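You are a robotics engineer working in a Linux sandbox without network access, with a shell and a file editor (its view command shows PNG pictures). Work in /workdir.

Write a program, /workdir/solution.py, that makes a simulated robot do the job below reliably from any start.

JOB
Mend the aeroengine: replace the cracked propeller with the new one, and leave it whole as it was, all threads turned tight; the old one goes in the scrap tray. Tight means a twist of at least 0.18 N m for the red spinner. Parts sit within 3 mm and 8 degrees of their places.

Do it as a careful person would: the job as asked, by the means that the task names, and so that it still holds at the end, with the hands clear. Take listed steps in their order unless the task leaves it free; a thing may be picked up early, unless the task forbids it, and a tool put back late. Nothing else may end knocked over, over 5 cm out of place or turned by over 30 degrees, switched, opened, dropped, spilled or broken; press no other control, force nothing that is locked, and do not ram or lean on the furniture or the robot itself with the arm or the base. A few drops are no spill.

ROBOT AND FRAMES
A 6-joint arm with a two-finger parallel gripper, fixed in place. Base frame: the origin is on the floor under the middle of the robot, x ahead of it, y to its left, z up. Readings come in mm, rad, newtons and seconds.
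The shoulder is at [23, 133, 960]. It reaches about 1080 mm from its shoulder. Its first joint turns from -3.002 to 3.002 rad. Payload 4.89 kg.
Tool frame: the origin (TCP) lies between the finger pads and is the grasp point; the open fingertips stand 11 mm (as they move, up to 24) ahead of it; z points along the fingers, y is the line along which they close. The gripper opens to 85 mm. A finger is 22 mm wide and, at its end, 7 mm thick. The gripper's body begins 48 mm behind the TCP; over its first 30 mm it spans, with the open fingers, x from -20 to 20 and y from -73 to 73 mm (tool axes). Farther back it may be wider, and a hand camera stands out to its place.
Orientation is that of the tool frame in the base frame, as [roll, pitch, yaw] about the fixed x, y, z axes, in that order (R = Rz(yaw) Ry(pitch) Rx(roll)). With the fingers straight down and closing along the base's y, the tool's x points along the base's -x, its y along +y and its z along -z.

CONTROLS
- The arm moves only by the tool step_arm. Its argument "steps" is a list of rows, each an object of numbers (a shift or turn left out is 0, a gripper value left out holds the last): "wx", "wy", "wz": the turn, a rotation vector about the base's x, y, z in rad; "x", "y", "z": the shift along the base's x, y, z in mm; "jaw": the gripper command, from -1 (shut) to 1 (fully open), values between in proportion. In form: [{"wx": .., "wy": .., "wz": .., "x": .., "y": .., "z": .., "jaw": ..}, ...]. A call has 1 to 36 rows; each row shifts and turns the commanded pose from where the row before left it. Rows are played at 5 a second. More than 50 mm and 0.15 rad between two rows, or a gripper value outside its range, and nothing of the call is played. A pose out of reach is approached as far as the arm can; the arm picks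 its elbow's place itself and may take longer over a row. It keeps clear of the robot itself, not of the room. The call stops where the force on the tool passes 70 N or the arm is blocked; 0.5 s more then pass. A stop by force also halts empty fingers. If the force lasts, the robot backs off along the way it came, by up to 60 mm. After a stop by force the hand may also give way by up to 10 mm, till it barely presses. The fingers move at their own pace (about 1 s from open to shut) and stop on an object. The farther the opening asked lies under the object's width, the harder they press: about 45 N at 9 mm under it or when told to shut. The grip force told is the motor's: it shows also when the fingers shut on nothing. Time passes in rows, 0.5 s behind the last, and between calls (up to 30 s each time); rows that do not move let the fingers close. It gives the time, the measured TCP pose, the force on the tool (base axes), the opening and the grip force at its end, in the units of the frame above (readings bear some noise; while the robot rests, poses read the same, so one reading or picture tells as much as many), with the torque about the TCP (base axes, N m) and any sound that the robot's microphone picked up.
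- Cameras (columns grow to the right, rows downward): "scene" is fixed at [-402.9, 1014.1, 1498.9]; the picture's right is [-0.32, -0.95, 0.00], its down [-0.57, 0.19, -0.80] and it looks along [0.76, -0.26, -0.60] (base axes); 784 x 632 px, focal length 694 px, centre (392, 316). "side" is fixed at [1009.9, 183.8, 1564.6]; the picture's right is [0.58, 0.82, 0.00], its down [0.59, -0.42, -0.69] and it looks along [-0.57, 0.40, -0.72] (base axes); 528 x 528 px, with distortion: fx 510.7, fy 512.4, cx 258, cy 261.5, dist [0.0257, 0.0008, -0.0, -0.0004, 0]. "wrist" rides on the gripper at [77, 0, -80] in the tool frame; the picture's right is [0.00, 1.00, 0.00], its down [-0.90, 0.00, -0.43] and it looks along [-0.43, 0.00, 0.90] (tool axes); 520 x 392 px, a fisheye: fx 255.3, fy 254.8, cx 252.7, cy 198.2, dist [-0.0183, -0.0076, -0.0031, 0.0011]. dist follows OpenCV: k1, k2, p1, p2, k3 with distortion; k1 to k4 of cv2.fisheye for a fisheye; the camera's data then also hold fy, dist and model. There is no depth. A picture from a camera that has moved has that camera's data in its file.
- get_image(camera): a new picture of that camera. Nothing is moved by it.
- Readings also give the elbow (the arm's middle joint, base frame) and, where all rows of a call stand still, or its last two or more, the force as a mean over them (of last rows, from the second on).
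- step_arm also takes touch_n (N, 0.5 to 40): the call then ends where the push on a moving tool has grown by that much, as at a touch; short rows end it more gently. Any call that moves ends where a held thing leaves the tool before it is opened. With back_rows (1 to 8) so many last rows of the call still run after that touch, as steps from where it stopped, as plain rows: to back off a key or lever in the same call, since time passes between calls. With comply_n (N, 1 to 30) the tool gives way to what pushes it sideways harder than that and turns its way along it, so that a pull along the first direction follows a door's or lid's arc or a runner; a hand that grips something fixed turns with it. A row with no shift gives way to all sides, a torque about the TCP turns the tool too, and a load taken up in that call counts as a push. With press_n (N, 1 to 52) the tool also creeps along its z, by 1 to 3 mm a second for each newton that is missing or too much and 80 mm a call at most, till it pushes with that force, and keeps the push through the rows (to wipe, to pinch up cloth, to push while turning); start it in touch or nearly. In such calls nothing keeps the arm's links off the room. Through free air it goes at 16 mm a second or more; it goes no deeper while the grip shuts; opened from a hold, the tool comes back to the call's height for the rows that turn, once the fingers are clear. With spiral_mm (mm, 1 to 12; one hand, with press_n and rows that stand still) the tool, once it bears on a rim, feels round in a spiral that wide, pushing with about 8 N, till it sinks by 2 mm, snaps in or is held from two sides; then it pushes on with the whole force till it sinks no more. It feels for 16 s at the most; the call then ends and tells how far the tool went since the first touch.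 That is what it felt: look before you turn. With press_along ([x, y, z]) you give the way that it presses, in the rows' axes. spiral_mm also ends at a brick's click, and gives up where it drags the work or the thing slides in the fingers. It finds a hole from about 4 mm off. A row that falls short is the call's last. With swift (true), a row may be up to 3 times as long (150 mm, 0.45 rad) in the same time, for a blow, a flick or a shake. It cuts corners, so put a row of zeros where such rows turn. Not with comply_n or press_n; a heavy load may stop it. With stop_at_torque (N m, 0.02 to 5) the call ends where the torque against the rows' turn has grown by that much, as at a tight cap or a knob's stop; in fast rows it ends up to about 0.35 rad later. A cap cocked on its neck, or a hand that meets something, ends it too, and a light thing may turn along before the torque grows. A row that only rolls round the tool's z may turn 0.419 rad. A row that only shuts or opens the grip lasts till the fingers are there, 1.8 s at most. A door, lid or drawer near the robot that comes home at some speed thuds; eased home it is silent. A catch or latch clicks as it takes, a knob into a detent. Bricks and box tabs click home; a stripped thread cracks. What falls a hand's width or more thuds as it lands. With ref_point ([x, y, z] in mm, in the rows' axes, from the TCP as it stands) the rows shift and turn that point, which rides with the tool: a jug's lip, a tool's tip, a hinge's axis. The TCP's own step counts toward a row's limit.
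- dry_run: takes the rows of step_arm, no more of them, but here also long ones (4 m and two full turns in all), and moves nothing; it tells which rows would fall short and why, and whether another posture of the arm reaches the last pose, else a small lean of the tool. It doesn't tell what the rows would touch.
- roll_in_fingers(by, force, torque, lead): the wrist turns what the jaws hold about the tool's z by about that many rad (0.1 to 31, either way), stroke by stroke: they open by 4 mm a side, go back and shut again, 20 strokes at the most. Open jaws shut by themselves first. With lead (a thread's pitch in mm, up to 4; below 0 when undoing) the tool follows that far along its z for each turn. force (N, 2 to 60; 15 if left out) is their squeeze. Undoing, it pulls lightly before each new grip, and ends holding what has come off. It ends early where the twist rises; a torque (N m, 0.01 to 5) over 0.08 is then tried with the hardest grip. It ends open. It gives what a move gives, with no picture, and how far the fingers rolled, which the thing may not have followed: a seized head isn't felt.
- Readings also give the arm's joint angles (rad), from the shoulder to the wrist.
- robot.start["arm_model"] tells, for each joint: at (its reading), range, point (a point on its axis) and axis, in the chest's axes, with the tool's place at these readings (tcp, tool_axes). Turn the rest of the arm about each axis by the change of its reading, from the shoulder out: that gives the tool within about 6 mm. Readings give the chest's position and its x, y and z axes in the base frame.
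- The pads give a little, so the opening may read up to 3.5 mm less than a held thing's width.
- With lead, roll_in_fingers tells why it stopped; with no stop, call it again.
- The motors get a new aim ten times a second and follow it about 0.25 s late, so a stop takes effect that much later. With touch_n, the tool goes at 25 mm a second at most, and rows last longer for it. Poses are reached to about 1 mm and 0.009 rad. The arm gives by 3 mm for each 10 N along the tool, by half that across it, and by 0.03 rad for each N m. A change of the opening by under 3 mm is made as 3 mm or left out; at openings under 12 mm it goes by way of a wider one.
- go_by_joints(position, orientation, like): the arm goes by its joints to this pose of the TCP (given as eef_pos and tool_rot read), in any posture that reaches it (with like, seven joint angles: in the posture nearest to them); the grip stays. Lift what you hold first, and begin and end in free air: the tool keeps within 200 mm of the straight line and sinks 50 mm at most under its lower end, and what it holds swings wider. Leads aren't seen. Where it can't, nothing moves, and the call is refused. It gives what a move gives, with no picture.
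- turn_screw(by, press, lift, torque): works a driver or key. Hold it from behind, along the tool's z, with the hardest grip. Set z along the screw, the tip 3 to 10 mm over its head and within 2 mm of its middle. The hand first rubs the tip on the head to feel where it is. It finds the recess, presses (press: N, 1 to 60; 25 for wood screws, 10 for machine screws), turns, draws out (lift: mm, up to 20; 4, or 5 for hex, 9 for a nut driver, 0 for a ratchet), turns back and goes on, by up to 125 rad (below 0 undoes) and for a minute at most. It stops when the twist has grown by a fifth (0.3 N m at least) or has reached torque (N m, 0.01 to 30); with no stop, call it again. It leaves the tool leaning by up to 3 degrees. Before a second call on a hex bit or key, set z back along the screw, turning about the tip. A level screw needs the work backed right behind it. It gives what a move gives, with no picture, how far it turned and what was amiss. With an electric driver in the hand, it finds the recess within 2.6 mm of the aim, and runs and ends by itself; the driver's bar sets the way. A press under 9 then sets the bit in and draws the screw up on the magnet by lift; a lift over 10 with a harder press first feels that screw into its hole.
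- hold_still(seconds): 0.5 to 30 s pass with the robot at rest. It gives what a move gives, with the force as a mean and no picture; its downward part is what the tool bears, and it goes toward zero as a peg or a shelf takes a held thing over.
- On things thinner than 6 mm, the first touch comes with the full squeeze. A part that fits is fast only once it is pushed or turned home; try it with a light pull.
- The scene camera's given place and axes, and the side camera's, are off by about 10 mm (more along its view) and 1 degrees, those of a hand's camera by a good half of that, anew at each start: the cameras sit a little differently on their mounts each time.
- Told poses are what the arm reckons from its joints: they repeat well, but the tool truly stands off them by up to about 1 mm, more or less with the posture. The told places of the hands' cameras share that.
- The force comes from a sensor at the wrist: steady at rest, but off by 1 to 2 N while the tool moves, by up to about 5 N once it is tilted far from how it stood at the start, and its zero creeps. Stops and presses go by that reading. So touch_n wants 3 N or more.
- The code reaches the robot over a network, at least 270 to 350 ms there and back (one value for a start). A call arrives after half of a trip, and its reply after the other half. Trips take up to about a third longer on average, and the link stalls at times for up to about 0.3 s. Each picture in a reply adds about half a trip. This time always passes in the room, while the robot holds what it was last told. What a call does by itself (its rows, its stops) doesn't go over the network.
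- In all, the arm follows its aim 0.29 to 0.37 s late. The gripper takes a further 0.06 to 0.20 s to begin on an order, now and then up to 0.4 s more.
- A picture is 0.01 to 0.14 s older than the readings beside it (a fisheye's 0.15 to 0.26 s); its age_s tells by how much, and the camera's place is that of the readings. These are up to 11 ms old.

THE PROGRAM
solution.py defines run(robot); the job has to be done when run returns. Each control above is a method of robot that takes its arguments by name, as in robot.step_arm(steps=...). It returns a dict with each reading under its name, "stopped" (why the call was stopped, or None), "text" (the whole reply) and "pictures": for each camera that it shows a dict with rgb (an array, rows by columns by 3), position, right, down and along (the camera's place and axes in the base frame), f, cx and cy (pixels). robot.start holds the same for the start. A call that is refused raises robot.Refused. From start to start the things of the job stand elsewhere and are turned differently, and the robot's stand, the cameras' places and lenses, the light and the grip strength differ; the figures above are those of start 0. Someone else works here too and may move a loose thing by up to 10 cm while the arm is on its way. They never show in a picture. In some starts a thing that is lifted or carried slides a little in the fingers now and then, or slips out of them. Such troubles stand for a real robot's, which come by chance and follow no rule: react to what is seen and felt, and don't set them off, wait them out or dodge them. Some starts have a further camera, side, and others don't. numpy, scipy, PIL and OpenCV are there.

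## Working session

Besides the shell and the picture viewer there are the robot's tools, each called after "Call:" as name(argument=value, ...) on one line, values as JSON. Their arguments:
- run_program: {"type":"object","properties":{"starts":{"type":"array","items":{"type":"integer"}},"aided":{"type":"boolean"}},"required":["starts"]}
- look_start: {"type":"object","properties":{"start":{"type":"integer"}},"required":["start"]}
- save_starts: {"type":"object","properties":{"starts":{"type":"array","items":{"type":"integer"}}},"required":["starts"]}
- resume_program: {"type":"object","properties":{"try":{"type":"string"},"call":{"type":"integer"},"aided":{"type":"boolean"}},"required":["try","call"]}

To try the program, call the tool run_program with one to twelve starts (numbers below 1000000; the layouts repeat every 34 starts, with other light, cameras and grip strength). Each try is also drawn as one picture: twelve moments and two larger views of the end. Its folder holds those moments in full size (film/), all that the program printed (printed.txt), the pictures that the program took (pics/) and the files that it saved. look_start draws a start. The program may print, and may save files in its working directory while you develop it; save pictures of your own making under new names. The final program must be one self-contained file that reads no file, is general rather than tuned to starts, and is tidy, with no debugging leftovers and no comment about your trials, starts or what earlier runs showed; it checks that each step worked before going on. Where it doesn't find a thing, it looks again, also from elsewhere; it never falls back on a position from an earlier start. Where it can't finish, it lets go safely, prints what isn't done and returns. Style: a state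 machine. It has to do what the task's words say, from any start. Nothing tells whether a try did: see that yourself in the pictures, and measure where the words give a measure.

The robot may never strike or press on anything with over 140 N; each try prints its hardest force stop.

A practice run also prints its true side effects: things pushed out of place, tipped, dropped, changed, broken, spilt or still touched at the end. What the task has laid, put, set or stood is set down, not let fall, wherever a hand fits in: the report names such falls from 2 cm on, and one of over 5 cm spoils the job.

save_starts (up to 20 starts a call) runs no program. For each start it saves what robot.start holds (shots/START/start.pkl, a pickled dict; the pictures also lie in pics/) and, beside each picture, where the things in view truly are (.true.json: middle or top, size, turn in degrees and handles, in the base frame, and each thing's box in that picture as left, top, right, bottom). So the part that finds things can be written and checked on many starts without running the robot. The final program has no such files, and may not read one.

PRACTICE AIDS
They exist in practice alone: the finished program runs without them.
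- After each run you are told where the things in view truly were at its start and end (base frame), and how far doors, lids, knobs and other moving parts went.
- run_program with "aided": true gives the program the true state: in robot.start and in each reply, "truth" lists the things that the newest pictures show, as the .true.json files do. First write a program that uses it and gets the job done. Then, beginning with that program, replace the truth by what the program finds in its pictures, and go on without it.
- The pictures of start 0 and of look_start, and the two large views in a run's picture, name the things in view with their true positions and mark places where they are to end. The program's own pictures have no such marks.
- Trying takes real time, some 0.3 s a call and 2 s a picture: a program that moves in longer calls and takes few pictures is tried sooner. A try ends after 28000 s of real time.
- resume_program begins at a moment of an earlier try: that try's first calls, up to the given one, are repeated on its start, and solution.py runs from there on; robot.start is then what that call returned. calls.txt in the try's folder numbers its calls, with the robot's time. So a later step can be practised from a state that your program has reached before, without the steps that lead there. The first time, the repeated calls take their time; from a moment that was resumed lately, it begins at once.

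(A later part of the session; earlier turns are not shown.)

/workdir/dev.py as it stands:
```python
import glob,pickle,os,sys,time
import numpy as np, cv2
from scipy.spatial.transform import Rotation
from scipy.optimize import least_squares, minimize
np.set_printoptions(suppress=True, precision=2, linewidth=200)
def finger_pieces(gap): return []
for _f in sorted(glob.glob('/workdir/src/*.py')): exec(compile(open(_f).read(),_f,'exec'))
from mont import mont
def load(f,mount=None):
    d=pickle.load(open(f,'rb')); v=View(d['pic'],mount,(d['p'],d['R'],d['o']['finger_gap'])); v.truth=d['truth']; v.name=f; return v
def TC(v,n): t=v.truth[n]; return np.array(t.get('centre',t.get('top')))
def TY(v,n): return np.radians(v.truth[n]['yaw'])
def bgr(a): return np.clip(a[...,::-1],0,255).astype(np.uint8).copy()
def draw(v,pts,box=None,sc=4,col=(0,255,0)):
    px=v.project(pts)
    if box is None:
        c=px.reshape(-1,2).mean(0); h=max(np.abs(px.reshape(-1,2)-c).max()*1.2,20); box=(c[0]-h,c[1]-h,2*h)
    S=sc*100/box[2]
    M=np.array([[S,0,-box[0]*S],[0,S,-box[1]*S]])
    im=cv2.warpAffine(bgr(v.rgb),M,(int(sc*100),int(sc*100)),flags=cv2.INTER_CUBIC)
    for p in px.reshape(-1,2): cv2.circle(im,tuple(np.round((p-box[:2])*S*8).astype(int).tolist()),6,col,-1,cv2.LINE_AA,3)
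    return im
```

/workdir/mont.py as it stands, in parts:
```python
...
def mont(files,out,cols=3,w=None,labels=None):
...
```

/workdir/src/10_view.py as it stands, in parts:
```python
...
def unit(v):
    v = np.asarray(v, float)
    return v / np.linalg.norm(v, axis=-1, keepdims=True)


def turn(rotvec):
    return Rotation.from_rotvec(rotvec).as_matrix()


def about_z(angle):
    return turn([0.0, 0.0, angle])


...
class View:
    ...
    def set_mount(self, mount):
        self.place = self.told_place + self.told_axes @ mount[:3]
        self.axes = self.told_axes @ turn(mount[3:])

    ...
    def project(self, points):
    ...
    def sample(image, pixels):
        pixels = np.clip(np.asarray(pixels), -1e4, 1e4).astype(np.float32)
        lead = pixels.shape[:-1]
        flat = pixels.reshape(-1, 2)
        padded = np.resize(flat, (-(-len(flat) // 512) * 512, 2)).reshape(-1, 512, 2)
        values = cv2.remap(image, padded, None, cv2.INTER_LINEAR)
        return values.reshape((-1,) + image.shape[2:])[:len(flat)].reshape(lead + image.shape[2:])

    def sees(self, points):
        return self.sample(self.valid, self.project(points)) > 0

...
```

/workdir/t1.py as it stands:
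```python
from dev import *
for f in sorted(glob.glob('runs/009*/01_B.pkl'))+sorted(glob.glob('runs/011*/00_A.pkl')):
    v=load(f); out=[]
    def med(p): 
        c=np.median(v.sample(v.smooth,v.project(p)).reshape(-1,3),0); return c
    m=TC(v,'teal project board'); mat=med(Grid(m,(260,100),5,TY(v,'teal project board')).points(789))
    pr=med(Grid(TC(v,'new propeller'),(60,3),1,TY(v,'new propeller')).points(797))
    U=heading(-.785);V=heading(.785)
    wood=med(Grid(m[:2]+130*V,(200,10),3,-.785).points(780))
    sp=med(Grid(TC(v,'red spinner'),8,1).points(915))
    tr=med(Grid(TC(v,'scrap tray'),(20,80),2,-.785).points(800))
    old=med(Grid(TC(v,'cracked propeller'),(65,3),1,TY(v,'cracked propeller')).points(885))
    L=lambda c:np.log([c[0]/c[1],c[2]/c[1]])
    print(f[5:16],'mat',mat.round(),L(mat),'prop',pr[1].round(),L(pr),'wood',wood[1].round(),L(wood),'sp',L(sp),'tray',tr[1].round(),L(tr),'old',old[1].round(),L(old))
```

```bash
cd /workdir && cat exp.py && cat mont.py crop.py && ls runs runs/011_start5 runs/009_start4 runs/005_start0
```

```text
import sys
def reach(p,R):
    a=R[:,2]; W=np.array(p)-a*241.9; d=W[:2]-[60,0]; t=np.arctan2(d[1],d[0])-np.arcsin(134/np.hypot(*d))
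    n=np.array([-np.sin(t),np.cos(t),0]); e=np.cross(a,n); e/=np.linalg.norm(e)
    return 817-np.linalg.norm(W-100*e-134*n-[60,0,960])
class Lost(Exception): pass
def run(robot):
    log=open('log.txt','w'); so=sys.stdout; sys.stdout=log
    try: run2(robot)
    except Lost: pass
    finally: sys.stdout=so; log.close()
def run2(robot):
    a=A(robot)
    U=np.array([.7071,-.7071]);V=np.array([.7071,.7071]); t=a.truth['scrap tray']; M=np.array(t.get('top',t.get('centre'))[:2])-220*U
    Y=np.pi+0.785
    prev={}
    def pic(tag,held=None):
        a.pic(tag)
        for n,t in a.truth.items():
            c=np.array(t.get('centre',t.get('top')))
            if n==held: print(tag,'t',a.last['t'],'HELD',n,a.R.T@(c-a.p),t['yaw'],t['tilt'],a.last['finger_gap'])
            elif n in prev and np.linalg.norm((c-prev[n])[:2])>3: print(tag,'t',a.last['t'],'MOVED',n,prev[n],c,t.get('yaw'),t.get('tilt'))
            prev[n]=c
    def C(n): t=a.truth[n]; return np.array(t.get('centre',t.get('top')))
    def near(y): return Y+(y-Y+np.pi/2)%np.pi-np.pi/2
    def fit(q,z,R):
        q=np.array(q)
        while reach([*q,z],R)<8: q=q-5*V
        return [*q,z]
    def go(*x,**k):
        o=a.go(*x,**k)
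        if o['stopped'] and 'changed by as much' not in o['stopped']:
            print('STOP',o['text'].split('truth')[0].replace('\n',' ; ')); pic('stop'); a.upd(robot.hold_still(seconds=1)); pic('stop2'); a.tr('red spinner','hub plate','new propeller','cracked propeller'); raise Lost
    go(fit(M-50*V,1060,down(Y)),down(Y),tail=2); pic('A')
    e=C('red spinner')[:2]
    go(fit(e,1010,down(Y)),tail=2); pic('cal')
    e=C('red spinner')[:2]
    for dy in (0,1.57,-1.57): go([*e,955],down(Y+dy),tail=2); pic('cal')
    e=C('red spinner')[:2]
    go([*e,955],down(Y),jaw=0.1); go([*e,925.5],v=10); pic('pre')
    for k in range(4):
        o=a.upd(robot.roll_in_fingers(by=-31,force=30,lead=-1.25,torque=0.4)); print(o['stopped'],o['fingers rolled'],a.p)
        if o['stopped']: break
    if 'come off' not in str(o['stopped']): raise Lost
    pic('off','red spinner')
    go(a.p+[0,0,15],v=10); pic('lift','red spinner')
    ue=(e-M)@U; up=(C('new propeller')[:2]-M)@U
    u=ue+125 if ue<20 else ue-125
    s=M+u*U-75*V; h=M+u*U-10*V
    def put(q,z,n,Rr):
        go([*q,955],Rr); pic('carry',n); go([*q,z+12]); pic('low',n); go([*q,z-8],touch_n=4,v=2); a.step([{'jaw':0.1},{'x':0}]); go([*q,z+45]); pic('put'); go([*q,955])
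    put(s,816,'red spinner',down(Y))
    def take(n,z,yaw=None):
        for k in range(2):
            c=C(n)[:2]; R=down(Y) if yaw is None else down(near(np.radians(a.truth[n]['yaw'])))
            if k==0: go([*c,955],R,jaw=0.1); pic('high')
            else: go([*c,z+35],R); pic('above')
        c=C(n)[:2]; go([*c,z],v=8); a.step([{'jaw':-1}]); pic('grip',n); go([*c,z+40],v=8); pic('lift',n); go([*c,955])
    take('hub plate',915.5); put(h,813.5,'hub plate',down(Y))
    take('cracked propeller',902.5,1); put(C('scrap tray')[:2],818.5,'cracked propeller',down(Y))
    Re=down(near(np.radians(a.truth['model aeroengine']['yaw'])))
    go([*e,955],Re); go([*e,925]); pic('shaft'); go([*e,955],down(Y))
    def fitpart(n,z,Rr):
        go([*e,950],Rr); pic('over',n); d=(C(n)-a.p)[:2]; go([*(e-d),942],v=8); go(a.p+[0,0,-45],touch_n=4,v=2.5)
        for k in range(4):
            if a.p[2]<z+1: break
            a.step([{'x':0}]*3,press_n=8,spiral_mm=4); print(' spiral',a.p,a.last['stopped'][:70])
        pic('in',n)
    take('new propeller',814.5,1); fitpart('new propeller',902.5,Re); a.step([{'jaw':0.1},{'x':0}]); go([*e,935]); pic('on'); go([*e,955])
    take('hub plate',814.5); fitpart('hub plate',916.5,down(Y)); a.step([{'jaw':0.1},{'x':0}]); go([*e,940]); pic('on'); go([*e,955])
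    take('red spinner',814.5); fitpart('red spinner',931,down(Y))
    for k in range(4):
        o=a.upd(robot.roll_in_fingers(by=31,force=20,lead=1.25,torque=0.27)); print(o['stopped'],o['fingers rolled'],a.p)
        if o['stopped']: break
    go([*e,955]); pic('end'); a.tr('red spinner','hub plate','new propeller','cracked propeller','model aeroengine')
import sys, cv2, numpy as np
def mont(files,out,cols=3,w=None,labels=None):
    ims=[cv2.imread(f) if isinstance(f,str) else f for f in files]
    if w is None: w=ims[0].shape[1]
    h=int(ims[0].shape[0]*w/ims[0].shape[1])
    ims=[cv2.resize(i,(w,h),interpolation=cv2.INTER_AREA if w<i.shape[1] else cv2.INTER_CUBIC) for i in ims]
    for k,i in enumerate(ims):
        l=labels[k] if labels else (files[k][-28:] if isinstance(files[k],str) else str(k))
        cv2.putText(i,l,(3,14),0,0.45,(0,255,255),1)
    while len(ims)%cols: ims.append(np.zeros_like(ims[0]))
    cv2.imwrite(out,np.vstack([np.hstack(ims[i:i+cols]) for i in range(0,len(ims),cols)]))
if __name__=='__main__':
    mont(sys.argv[4:],sys.argv[1],int(sys.argv[2]),int(sys.argv[3]))
import sys,pickle,cv2,os
from mont import mont
# usage: crop.py out cols x0 y0 x1 y1 scale files
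out,cols=sys.argv[1],int(sys.argv[2]); x0,y0,x1,y1=map(int,sys.argv[3:7]); sc=float(sys.argv[7]); fs=sys.argv[8:]
ims=[(pickle.load(open(f,'rb'))['pic']['rgb'][...,::-1] if f.endswith('pkl') else cv2.imread(f))[y0:y1,x0:x1].copy() for f in fs]
mont(ims,out,cols,int((x1-x0)*sc),[os.path.basename(f) for f in fs])
runs:
003_start0
004_start0
005_start0
006_start0
007_start0
008_start0
009_start11
009_start15
009_start19
009_start2
009_start22
009_start26
009_start28
009_start30
009_start31
009_start32
009_start4
009_start8
010_start1
010_start17
010_start21
010_start24
010_start3
010_start33
010_start5
010_start7
011_start1
011_start17
011_start21
011_start3
011_start5
011_start7

runs/005_start0:
00_lift.pkl
01_spinner.pkl
02_plate.pkl
03_platelift.pkl
04_plate.pkl
05_old.pkl
06_oldgrip.pkl
07_oldlift.pkl
08_tray.pkl
09_shaft.pkl
10_shaft.pkl
11_new.pkl
12_newgrip.pkl
13_over.pkl
calls.txt
film
film.png
pics
printed.txt
solution.py

runs/009_start4:
00_A.pkl
01_B.pkl
02_C.pkl
calls.txt
film
film.png
pics
printed.txt
solution.py

runs/011_start5:
00_A.pkl
01_cal.pkl
02_cal.pkl
03_cal.pkl
04_cal.pkl
05_pre.pkl
06_off.pkl
07_lift.pkl
08_carry.pkl
09_low.pkl
10_put.pkl
11_high.pkl
12_above.pkl
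13_grip.pkl
14_lift.pkl
15_carry.pkl
16_low.pkl
17_put.pkl
18_high.pkl
19_above.pkl
20_grip.pkl
21_lift.pkl
22_carry.pkl
23_low.pkl
24_put.pkl
25_shaft.pkl
26_high.pkl
27_above.pkl
28_grip.pkl
29_lift.pkl
30_over.pkl
31_in.pkl
32_on.pkl
33_high.pkl
34_above.pkl
35_grip.pkl
36_lift.pkl
37_over.pkl
38_in.pkl
39_on.pkl
40_high.pkl
41_above.pkl
42_grip.pkl
43_lift.pkl
44_over.pkl
45_in.pkl
46_end.pkl
calls.txt
film
film.png
log.txt
pics
printed.txt
solution.py
```

```bash
cd /workdir && sed -i "s/d\['o'\]\['finger_gap'\]/d['o'].get('finger_gap',gap)/; s/def load(f,mount=None):/def load(f,mount=None,gap=85):/" dev.py && python3 t1.py && python3 crop.py v/a.png 4 0 0 520 392 0.9 runs/011_start5/{00,01,02,03,04,05,07,09,10,11,12,13,18,19,25,26,27,29,30,31}_*.pkl
```

```text
009_start11 mat [65. 91. 83.] [-0.33 -0.09] prop 82.0 [ 0.3  -0.55] wood 77.0 [ 0.31 -0.43] sp [ 1.31 -0.29] tray 83.0 [ 0.13 -0.15] old 48.0 [ 0.43 -0.36]
009_start15 mat [57. 77. 71.] [-0.31 -0.08] prop 81.0 [ 0.08 -0.28] wood 61.0 [ 0.4  -0.46] sp [ 1.12 -0.21] tray 73.0 [ 0.1  -0.06] old 35.0 [ 0.77 -0.1 ]
009_start19 mat [53. 75. 69.] [-0.35 -0.09] prop 81.0 [ 0.34 -0.61] wood 62.0 [ 0.38 -0.53] sp [ 0.16 -0.06] tray 82.0 [ 0.07 -0.11] old 37.0 [ 0.59 -0.29]
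009_start2/ mat [68. 93. 87.] [-0.32 -0.07] prop 109.0 [ 0.35 -0.64] wood 76.0 [ 0.36 -0.48] sp [ 1.19 -0.15] tray 89.0 [ 0.08 -0.08] old 50.0 [ 0.78 -0.24]
009_start22 mat [67. 88. 77.] [-0.26 -0.12] prop 109.0 [ 0.34 -0.61] wood 68.0 [ 0.42 -0.52] sp [ 1.28 -0.21] tray 95.0 [ 0.11 -0.11] old 44.0 [ 0.48 -0.37]
009_start26 mat [68. 91. 82.] [-0.29 -0.09] prop 115.0 [ 0.21 -0.41] wood 76.0 [ 0.38 -0.52] sp [ 1.2  -0.18] tray 92.0 [ 0.06 -0.1 ] old 52.0 [ 0.44 -0.32]
009_start28 mat [66. 91. 83.] [-0.32 -0.1 ] prop 60.0 [ 0.37 -0.71] wood 77.0 [ 0.36 -0.48] sp [ 1.33 -0.29] tray 90.0 [ 0.08 -0.11] old 49.0 [ 0.56 -0.32]
009_start30 mat [60. 77. 69.] [-0.26 -0.1 ] prop 98.0 [ 0.36 -0.7 ] wood 67.0 [ 0.38 -0.53] sp [ 1.26 -0.24] tray 80.0 [ 0.06 -0.12] old 42.0 [ 0.48 -0.36]
009_start31 mat [65. 84. 72.] [-0.25 -0.15] prop 111.0 [ 0.3  -0.53] wood 67.0 [ 0.39 -0.56] sp [ 1.33 -0.32] tray 82.0 [ 0.11 -0.16] old 47.0 [ 0.49 -0.43]
009_start32 mat [54. 77. 69.] [-0.35 -0.1 ] prop 94.0 [ 0.3  -0.49] wood 68.0 [ 0.2  -0.36] sp [ 1.49 -0.38] tray 78.0 [ 0.09 -0.11] old 41.0 [ 0.53 -0.4 ]
009_start4/ mat [64. 83. 76.] [-0.26 -0.08] prop 75.0 [ 0.35 -0.66] wood 73.0 [ 0.37 -0.51] sp [ 1.11 -0.17] tray 80.0 [ 0.05 -0.09] old 46.0 [ 0.85 -0.25]
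009_start8/ mat [ 72. 103.  98.] [-0.36 -0.05] prop 119.0 [ 0.3  -0.58] wood 81.0 [ 0.18 -0.35] sp [ 0.15 -0.04] tray 101.0 [ 0.02 -0.05] old 59.0 [ 0.37 -0.29]
011_start1/ mat [60. 81. 71.] [-0.29 -0.12] prop 97.0 [ 0.23 -0.46] wood 75.0 [ 0.35 -0.49] sp [ 1.44 -0.36] tray 83.0 [ 0.11 -0.13] old 44.0 [ 0.46 -0.37]
011_start17 mat [ 77. 109.  97.] [-0.35 -0.12] prop 122.0 [ 0.31 -0.54] wood 96.0 [ 0.37 -0.48] sp [ 1.27 -0.27] tray 110.0 [ 0.1  -0.14] old 57.0 [ 0.48 -0.37]
011_start21 mat [ 68. 100.  90.] [-0.38 -0.11] prop 126.0 [ 0.01 -0.35] wood 90.0 [ 0.33 -0.48] sp [ 1.19 -0.22] tray 115.0 [ 0.05 -0.13] old 56.0 [ 0.5  -0.32]
011_start3/ mat [68. 91. 79.] [-0.29 -0.14] prop 112.0 [ 0.32 -0.57] wood 82.0 [ 0.42 -0.53] sp [ 1.32 -0.27] tray 84.0 [ 0.11 -0.16] old 48.0 [ 0.47 -0.42]
011_start5/ mat [43. 61. 54.] [-0.35 -0.13] prop 51.0 [ 0.29 -0.7 ] wood 53.0 [ 0.4  -0.55] sp [ 1.43 -0.41] tray 68.0 [ 0.07 -0.12] old 35.0 [ 0.56 -0.39]
011_start7/ mat [ 75. 110. 102.] [-0.38 -0.08] prop 86.0 [ 0.24 -0.49] wood 103.0 [ 0.29 -0.39] sp [ 1.34 -0.27] tray 124.0 [ 0.05 -0.1 ] old 69.0 [ 0.41 -0.28]
```

View /workdir/v/a.png

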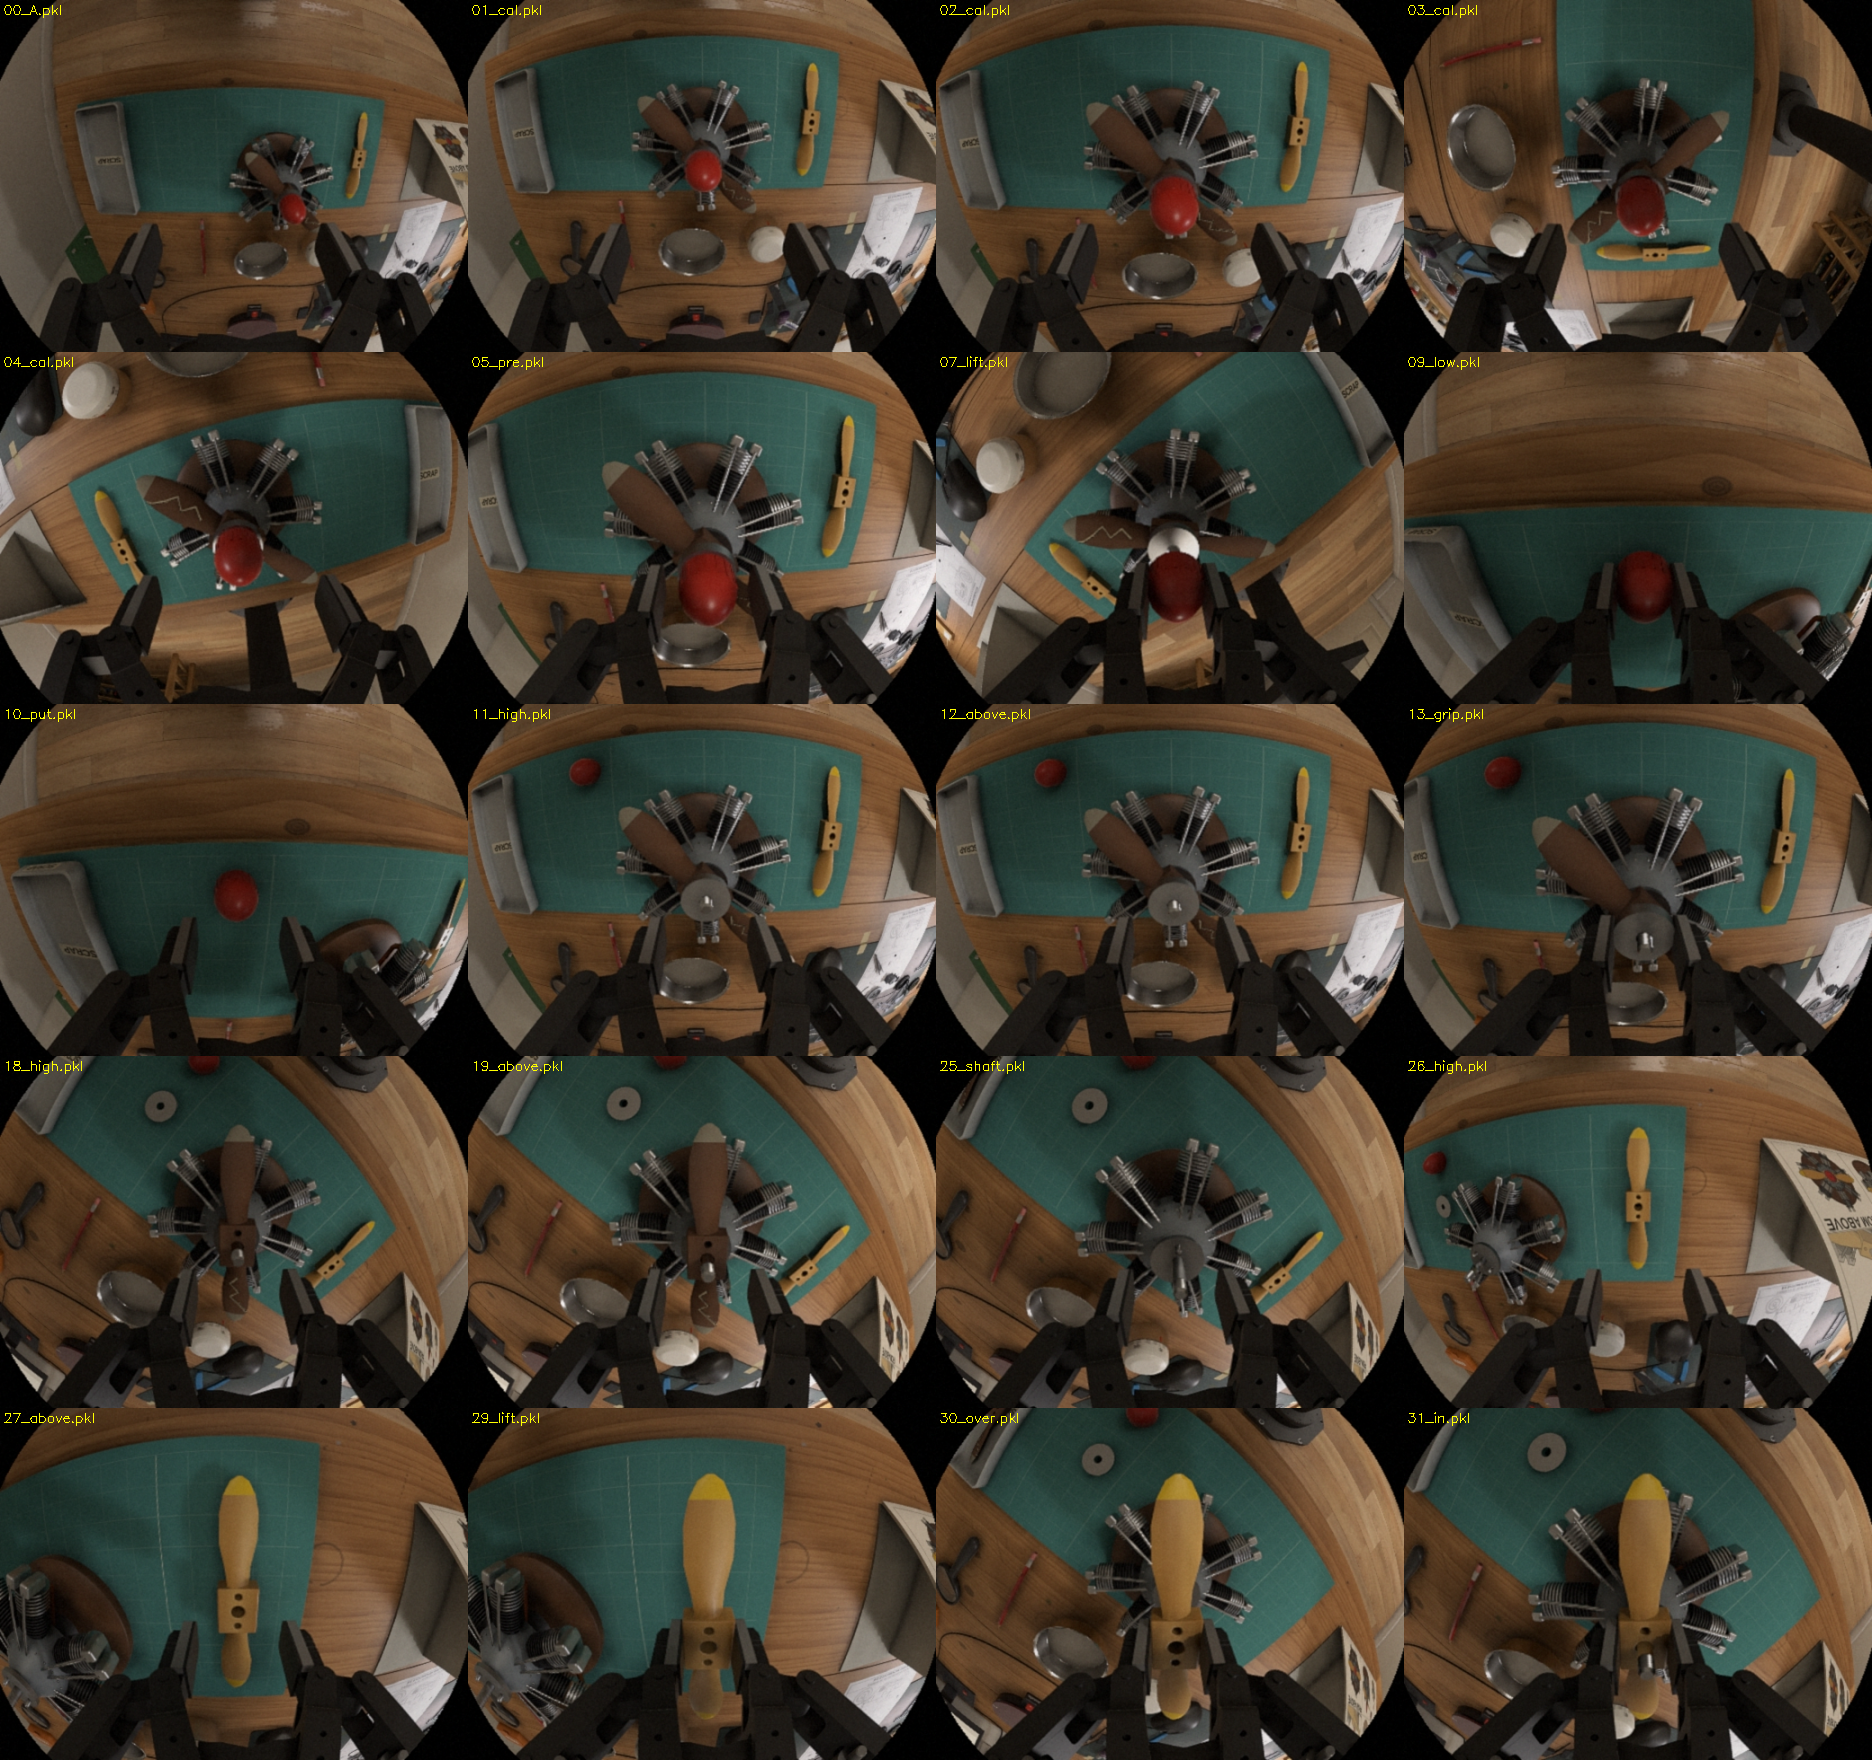

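```bash
cd /workdir && cat > t2.py <<'E'
from dev import *
ims=[]
for f,n,h in [('011_start5/02_cal','red spinner',22),('011_start5/04_cal','red spinner',22),('011_start5/07_lift','red spinner',22),('011_start5/10_put','red spinner',22),
  ('011_start5/12_above','hub plate',24),('011_start5/34_above','hub plate',24),('011_start5/37_over','hub plate',24),('011_start5/25_shaft',None,30),
  ('011_start5/27_above','new propeller',30),('011_start5/30_over','new propeller',30),('011_start5/32_on','new propeller',30),('011_start5/19_above','cracked propeller',30)]:
    v=load('runs/'+f+'.pkl')
    c=TC(v,n) if n else np.r_[TC(v,'model aeroengine')[:2],885]
    px=v.project(c); r=np.linalg.norm(v.project(c+v.axes[:,0]*h*1.2)-px)
    S=450/(2*r); M=np.array([[S,0,-(px[0]-r)*S],[0,S,-(px[1]-r)*S]])
    ims.append(cv2.warpAffine(bgr(v.rgb*1.8),M,(450,450),flags=cv2.INTER_CUBIC))
mont(ims,'v/a.png',4)
E
python3 t2.py; python3 -c "
from dev import *
v=load('runs/011_start5/02_cal.pkl')
for k,t in v.truth.items(): print(t)"
```

```text
{'name': 'model aeroengine', 'centre': [603.0, 542.0, 850.0], 'size': [157.0, 153.0, 122.0], 'yaw': -92.0, 'tilt': 0, 'foot_top_z': [789.0, 911.0]}
{'name': 'new propeller', 'centre': [474.0, 631.0, 796.0], 'size': [168.0, 26.0, 14.0], 'yaw': 46.0, 'tilt': 0, 'foot_top_z': [789.0, 803.0]}
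{'name': 'hub plate', 'centre': [601.0, 542.0, 895.0], 'size': [34.0, 32.0, 9.0], 'yaw': -92.0, 'tilt': 0, 'foot_top_z': [891.0, 900.0]}
{'name': 'red spinner', 'centre': [601.0, 542.0, 918.0], 'size': [30.0, 30.0, 36.0], 'yaw': -92.0, 'tilt': 0, 'foot_top_z': [900.0, 935.0]}
{'name': 'cracked propeller', 'centre': [601.0, 542.0, 884.0], 'size': [168.0, 26.0, 14.0], 'yaw': -92.0, 'tilt': 0, 'foot_top_z': [877.0, 891.0]}
{'name': 'scrap tray', 'centre': [792.0, 320.0, 801.0], 'size': [90.0, 205.0, 24.0], 'yaw': -44.0, 'tilt': 0, 'foot_top_z': [789.0, 813.0]}
{'name': 'teal project board', 'centre': [635.0, 474.0, 784.0], 'size': [550.0, 220.0, 9.0], 'yaw': -44.0, 'tilt': 0, 'foot_top_z': [780.0, 789.0]}
{'name': 'steel parts dish', 'centre': [742.0, 665.0, 801.0], 'size': [110.0, 107.0, 42.0], 'yaw': -45.0, 'tilt': 0, 'foot_top_z': [780.0, 822.0]}
{'name': 'timer dial', 'centre': [643.0, 735.0, 828.0], 'moves': 'turns', 'axis': [0.0, 0.0, -1.0], 'pivot': [643.0, 735.0, 819.0], 'now': 0.0, 'shut_open': [0.0, 355.0]}
{'name': 'pencil', 'centre': [831.0, 583.0, 784.0], 'size': [172.0, 8.0, 8.0], 'yaw': 43.0, 'tilt': 0, 'foot_top_z': [780.0, 788.0]}
{'name': 'kitchen timer', 'centre': [643.0, 735.0, 797.0], 'size': [62.0, 62.0, 34.0], 'yaw': -45.0, 'tilt': 0, 'foot_top_z': [780.0, 814.0]}
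{'name': 'right mouse button', 'centre': [630.0, 863.0, 810.0], 'moves': 'turns', 'axis': [-0.74, 0.67, 0.0], 'pivot': [604.0, 861.0, 816.0], 'now': -0.0, 'shut_open': [0.0, 2.0]}
{'name': 'black computer mouse', 'centre': [600.0, 856.0, 801.0], 'size': [66.0, 112.0, 36.0], 'yaw': -42.0, 'tilt': 0, 'foot_top_z': [783.0, 819.0]}
{'name': 'scroll wheel', 'centre': [622.0, 880.0, 802.0], 'moves': 'turns', 'axis': [0.74, -0.67, 0.0], 'pivot': [622.0, 880.0, 802.0], 'now': 0.0, 'shut_open': [0.0, 360.0]}
{'name': 'left mouse button', 'centre': [603.0, 886.0, 810.0], 'moves': 'turns', 'axis': [-0.74, 0.67, 0.0], 'pivot': [604.0, 861.0, 816.0], 'now': -0.0, 'shut_open': [0.0, 2.0]}
```

View /workdir/v/a.png

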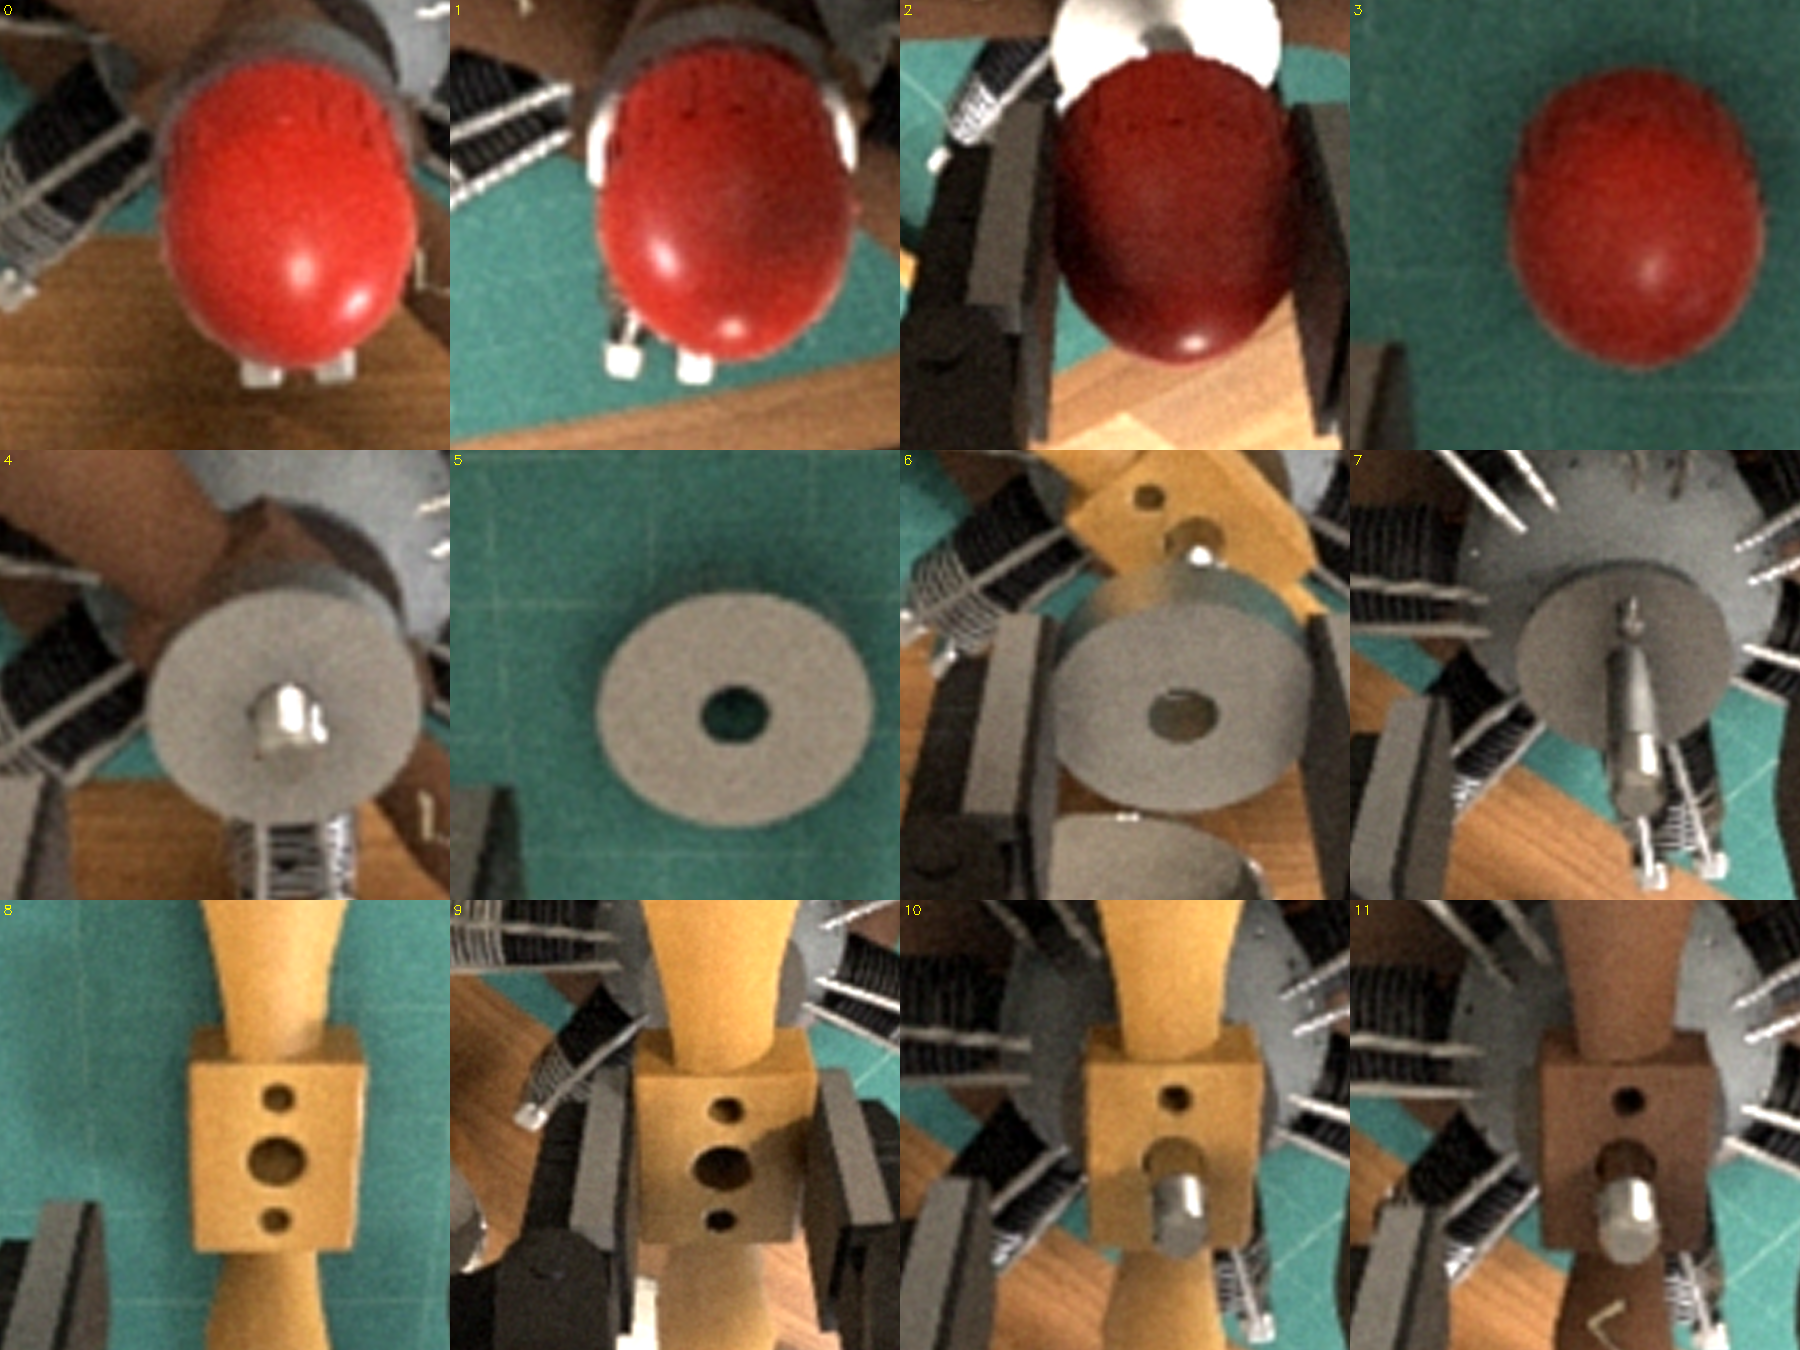

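```bash
cd /workdir && cat > src/05_hand.py <<'E'
# ---------------------------------------------------------------- the hand

def fingertip(gap):
    """How far the fingertips stand ahead of the TCP at this opening."""
    return 24.0 - 57.2 * (1 - np.sqrt(1 - ((gap / 2 - 6.2) / 57.2) ** 2))


def prism(half_x, outline):
    return np.array([(x, y, z) for x in (-half_x, half_x) for y, z in outline], float)


def finger_pieces(gap):
    """Convex pieces of the fingers and the palm, as corner points in the tool frame."""
    pad, tip, knuckle = gap / 2, fingertip(gap), 61 + 0.14 * gap
    one_side = [
        prism(11, [(pad, tip), (pad + 7.5, tip), (pad + 7.5, tip - 38), (pad, tip - 38)]),
        prism(14, [(pad + 1, tip - 38), (pad + 14, tip - 36), (pad + 31, tip - 50), (pad + 1, tip - 52)]),
        prism(14, [(pad + 31, tip - 50), (knuckle, -70), (knuckle, -82), (30, -85), (pad + 10, tip - 52)]),
        prism(20, [(pad, tip - 42), (pad + 12, tip - 42), (20, -80), (6, -80)]),
    ]
    palm = prism(20, [(-42, -66), (42, -66), (42, -85), (-42, -85)])
    return one_side + [piece * [1, -1, 1] for piece in one_side] + [palm]
E
cat > src/20_fit.py <<'E'
# ---------------------------------------------------------------- fitting outlines to pictures

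ANY, REDDER, DARKER = np.zeros(3), np.array([1.0, -2.0, 0.0]) / 1.5, -np.ones(3) / 2
OPPONENT = np.array([[0.4, 0.4, 0.4], [1.0, -1.0, 0.0], [0.4, 0.4, -0.8]]).T
UP = np.array([0.0, 0.0, 1.0])


class Pose:
    def __init__(self, place, axes=None):
        self.place = np.array(place, float)
        self.axes = np.eye(3) if axes is None else np.array(axes, float)

    def __matmul__(self, other):
        return Pose(self.out(other.place), self.axes @ other.axes)

    def inverse(self):
        return Pose(-self.place @ self.axes, self.axes.T)

    def out(self, points):
        return np.asarray(points, float) @ self.axes.T + self.place

    def into(self, points):
        return (np.asarray(points, float) - self.place) @ self.axes

    def nudged(self, change):
        """Shifted and turned in its own axes."""
        return self @ Pose(change[:3], turn(change[3:6]))

    def shifted(self, shift):
        return Pose(self.place + shift, self.axes)

    @property
    def yaw(self):
        return np.arctan2(self.axes[1, 0], self.axes[0, 0])

    @property
    def tilt(self):
        return np.arccos(min(1.0, abs(self.axes[2, 2])))


def edge(points, along, tint=ANY):
    """Rows of edge points, their direction (inside on the left) and the colour step expected inward."""
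    return np.hstack(np.broadcast_arrays(points, along, tint))


def line_edge(start, end, count):
    start, end = np.array(start, float), np.array(end, float)
    return edge(start + np.outer((np.arange(count) + 0.5) / count, end - start), unit(end - start))


def ring(radius, z, count, x=0.0):
    angle = np.arange(count) * 2 * np.pi / count
    return np.stack([x + radius * np.cos(angle), radius * np.sin(angle), np.full(count, float(z))], -1)


def ring_edge(radius, z, count, x=0.0, tint=ANY):
    return edge(ring(radius, z, count, x), np.cross(UP, ring(1, 0, count)), tint)


def convex_edge(cloud, eye, count, tint):
    """The silhouette of a convex body about the origin."""
    look = unit(-eye)
    first = unit(np.cross(look, [0.3, 0.9, 0.1]))
    side = ring(1, 0, count)[:, :2] @ np.array([first, np.cross(first, look)])
    offset = cloud - eye
    points = cloud[np.argmax((offset @ side.T) / (offset @ look)[:, None], 0)]
    return edge(points, np.cross(side, look), tint)


class Sighting:
    """A model's edges as one picture shows them, and the colour edges that lie near them."""

    def __init__(self, view, model, pose, reach):
        edges = model(pose.into(view.place))
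        edges = edges[view.sees(pose.out(edges[:, :3]))]
        self.view, self.points = view, edges[:, :3]
        pixels = view.project(pose.out(self.points))
        along = view.project(pose.out(self.points + 0.1 * edges[:, 3:6])) - pixels
        self.normals = unit(along[:, ::-1] * [-1, 1] + 1e-12)
        steps = np.arange(-np.ceil(2 * reach) - 3, np.ceil(2 * reach) + 4) / 2
        colours = view.sample(view.smooth, pixels[:, None] + steps[:, None] * self.normals[:, None])
        step = colours[:, :-4] - colours[:, 4:]
        tinted = np.einsum("ndc,nc->nd", step, edges[:, 6:])
        strength = np.where(edges[:, 6:].any(1, keepdims=True), tinted, np.linalg.norm(step @ OPPONENT, axis=-1))
        strength = strength / (colours.mean((1, 2))[:, None] + 25)
        left, here, right = strength[:, :-2], strength[:, 1:-1], strength[:, 2:]
        offsets = steps[3:-3] + 0.25 * (right - left) / np.maximum(2 * here - left - right, 1e-9)
        worth = np.where((here > left) & (here >= right), np.clip(here, 0, None), 0)
        worth = worth / (worth + 0.12)
        best = np.argmax(worth * np.exp(-0.5 * (steps[3:-3] / (0.7 * reach)) ** 2), 1)[:, None]
        self.weights = np.take_along_axis(worth, best, 1)[:, 0]
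        self.offsets = np.where(self.weights > 0, np.take_along_axis(offsets, best, 1)[:, 0], 0)
        self.targets = (pixels * self.normals).sum(1) + self.offsets

    def misses(self, pose):
        return (self.view.project(pose.out(self.points)) * self.normals).sum(1) - self.targets


def fit_edges(layout, spread, reaches):
    """Finds the numbers x, each about 0 by `spread`, for which layout(x) = [(view, model, pose)] fits best.

    Returns x and the share of the edges that the pictures confirm.
    """
    spread = np.array(spread, float)
    free = np.flatnonzero(spread)
    x = np.zeros(len(spread))

    def misses(at):
        return np.concatenate([seen.misses(pose) for seen, (_, _, pose) in zip(sightings, layout(at))])

    for reach in reaches:
        sightings = [Sighting(view, model, pose, reach) for view, model, pose in layout(x)]
        trust = np.concatenate([seen.weights for seen in sightings])
        if len(trust) < 8:
            return x, 0.0
        miss = misses(x)
        slopes = np.stack([(misses(x + 1e-3 * spread * np.eye(len(x))[k]) - miss) / 1e-3 for k in free], 1)
        change = np.zeros(len(free))
        for scale in np.geomspace(reach, max(0.5, reach / 5), 6):
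            weighted = slopes.T * trust ** 2 / (1 + ((miss + slopes @ change) / scale) ** 2) ** 2
            change = -np.linalg.solve(weighted @ slopes + np.eye(len(free)), weighted @ miss + x[free] / spread[free])
        x[free] += change * spread[free]
    sightings = [Sighting(view, model, pose, 1.5) for view, model, pose in layout(x)]
    confirmed = np.concatenate([np.minimum(seen.weights / 0.55, 1) * (np.abs(seen.offsets) < 1) for seen in sightings])
    return x, confirmed.sum() / max(len(confirmed), 8)


def fit_pose(views, model, guess, spread, reaches=(6, 4, 3, 2, 1.5)):
    x, quality = fit_edges(lambda x: [(view, model, guess.nudged(x)) for view in views], spread, reaches)
    return guess.nudged(x), quality
E
cat >> dev.py <<'E'
def overlay(v,model,pose,size=400,gain=1.6,pad=1.25,box=None):
    e=model(pose.into(v.place)); P=pose.out(e[:,:3]); px=v.project(P); ok=v.sees(P)
    c=(px.max(0)+px.min(0))/2; h=max(np.abs(px-c).max()*pad,15)
    if box is not None: c=v.project(pose.place); h=box
    S=size/(2*h); M=np.array([[S,0,-(c[0]-h)*S],[0,S,-(c[1]-h)*S]])
    im=cv2.warpAffine(bgr(v.rgb*gain),M,(size,size),flags=cv2.INTER_CUBIC)
    for p,o in zip(px,ok): cv2.circle(im,tuple(np.round((p-c+h)*S*8).astype(int).tolist()),9,(0,255,0) if o else (255,0,255),-1,cv2.LINE_AA,3)
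    return im
E
cat > t3.py <<'E'
from dev import *
def mk(s):
    R,h0,H,p=15+s[0],14+s[1],35.5+s[2],1+s[3]
    a=np.linspace(0,np.pi/2,14)
    cl=np.vstack([ring(R,0,48)]+[ring(R*np.cos(t)**p,h0+(H-h0)*np.sin(t),48) for t in a])-[0,0,18]
    return cl
# shape + mount + position fit, per run
import itertools
for run in ['011_start5','011_start1','011_start3','011_start7','011_start17','011_start21']:
    vs=[load(f) for f in sorted(glob.glob(f'runs/{run}/0[0-5]*.pkl'))]
    c=TC(vs[1],'red spinner'); c[2]=918
    def cost(s,ret=False):
        cl=mk(s); model=lambda eye:convex_edge(cl,eye,40,REDDER)
        def layout(x):
            for v in vs: v.set_mount(x[3:9])
            return [(v,model,Pose(c+x[:3])) for v in vs]
        x,q=fit_edges(layout,[5,5,0,5,5,5,.015,.015,.015],(14,10,6,4,3,2,1.5,1.5))
        ss=[Sighting(*l,1.5) for l in layout(x)]; o=np.concatenate([k.offsets for k in ss])
        if ret: return x,q,layout(x),ss
        return np.mean(np.log1p((o/.4)**2))
    r=minimize(cost,np.zeros(4),method='Nelder-Mead',options=dict(initial_simplex=np.vstack([np.zeros(4),np.diag([.3,2,1,.2])]),maxfev=80))
    x,q,l,ss=cost(r.x,True); print(run,r.x,r.fun,x[:6],np.degrees(x[6:]),q,[k.offsets.std().round(2) for k in ss],flush=True)
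    if run=='011_start5': mont([overlay(*k) for k in l],'v/a.png',3)
E
time python3 t3.py
```

```text
011_start5 [-0.   -3.33 -0.53  0.22] 0.6642593407362757 [-0.    0.97  0.   -5.92 -2.4   0.98] [-0.23 -0.33  0.  ] 0.8541666666666666 [np.float64(0.56), np.float64(0.47), np.float64(0.58), np.float64(0.44), np.float64(0.41), np.float64(0.5)]
011_start1 [-0.38 -3.62  0.12  0.43] 0.6699002167236311 [ 0.24  1.04  0.    4.91 -2.59 -0.46] [ 0.5  -0.43 -0.4 ] 0.8046034437767334 [np.float64(0.32), np.float64(0.52), np.float64(0.51), np.float64(0.61), np.float64(0.41), np.float64(0.52)]
011_start3 [-1.08  0.37  1.83  0.28] 0.6365297180279578 [ 0.74  0.05  0.    2.14  4.06 11.21] [0.24 0.49 0.36] 0.7332721732638756 [np.float64(0.3), np.float64(0.37), np.float64(0.51), np.float64(0.49), np.float64(0.59), np.float64(0.7)]
011_start7 [-0.08 -0.31 -1.02  0.43] 0.6616445893876465 [ 0.22 -0.75  0.   -4.79 -4.23  7.41] [ 0.09 -0.18  0.27] 0.8291666666666667 [np.float64(0.59), np.float64(0.54), np.float64(0.42), np.float64(0.44), np.float64(0.63), np.float64(0.46)]
011_start17 [-0.2  -1.65 -0.16  0.27] 0.6216430733148014 [-1.41  0.14  0.    0.35  0.1  10.26] [-0.38 -0.08  0.28] 0.875 [np.float64(0.25), np.float64(0.5), np.float64(0.44), np.float64(0.52), np.float64(0.42), np.float64(0.51)]
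011_start21 [-0.05 -1.67 -0.14  0.3 ] 0.6609437090568174 [-0.14 -0.74  0.    1.53  1.85 -6.05] [0.19 0.49 0.33] 0.8368695906006113 [np.float64(0.52), np.float64(0.54), np.float64(0.43), np.float64(0.56), np.float64(0.33), np.float64(0.57)]
real	0m19.003s
user	0m19.087s
sys	0m0.080s
```

View /workdir/v/a.png

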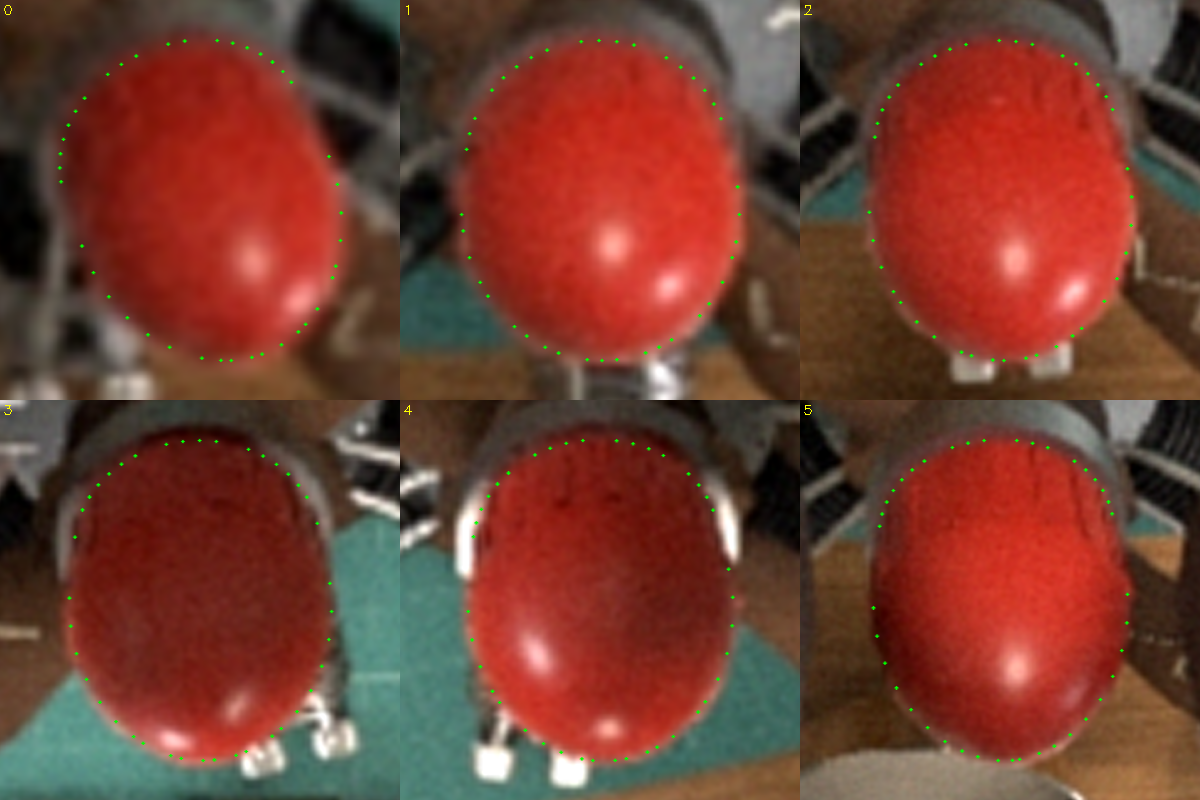

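```bash
cd /workdir && python3 crop.py v/a.png 4 0 0 520 392 0.95 runs/009_start{4,19,28,32}/01_B.pkl runs/009_start{4,19,28,32}/02_C.pkl runs/009_start{31,26,8,2}/02_C.pkl && python3 - <<'E'
from dev import *
for s in (4,19,28,32,31,26,8,2,11,15,22,30):
    v=load(f'runs/009_start{s}/02_C.pkl'); L=[k for k in v.truth if 'leaflet' in k][0]; l=v.truth[L]
    F=Pose(TC(v,L),about_z(TY(v,L))); t=v.truth['new propeller']
    M=Pose(TC(v,'teal project board'),about_z(TY(v,'teal project board')))
    print(s,l['size'],l['yaw'],'prop in leaflet frame (from side plane, from front)',F.into(TC(v,'new propeller'))[:2]-[210,-96.5],'yaw',t['yaw']-l['yaw'],'tilt',t['tilt'],t['foot_top_z'],'in mat',M.into(TC(v,'new propeller'))[:2],'engine',M.into(TC(v,'red spinner'))[:2])
E
```

```text
Traceback (most recent call last):
  File "<stdin>", line 3, in <module>
IndexError: list index out of range
```

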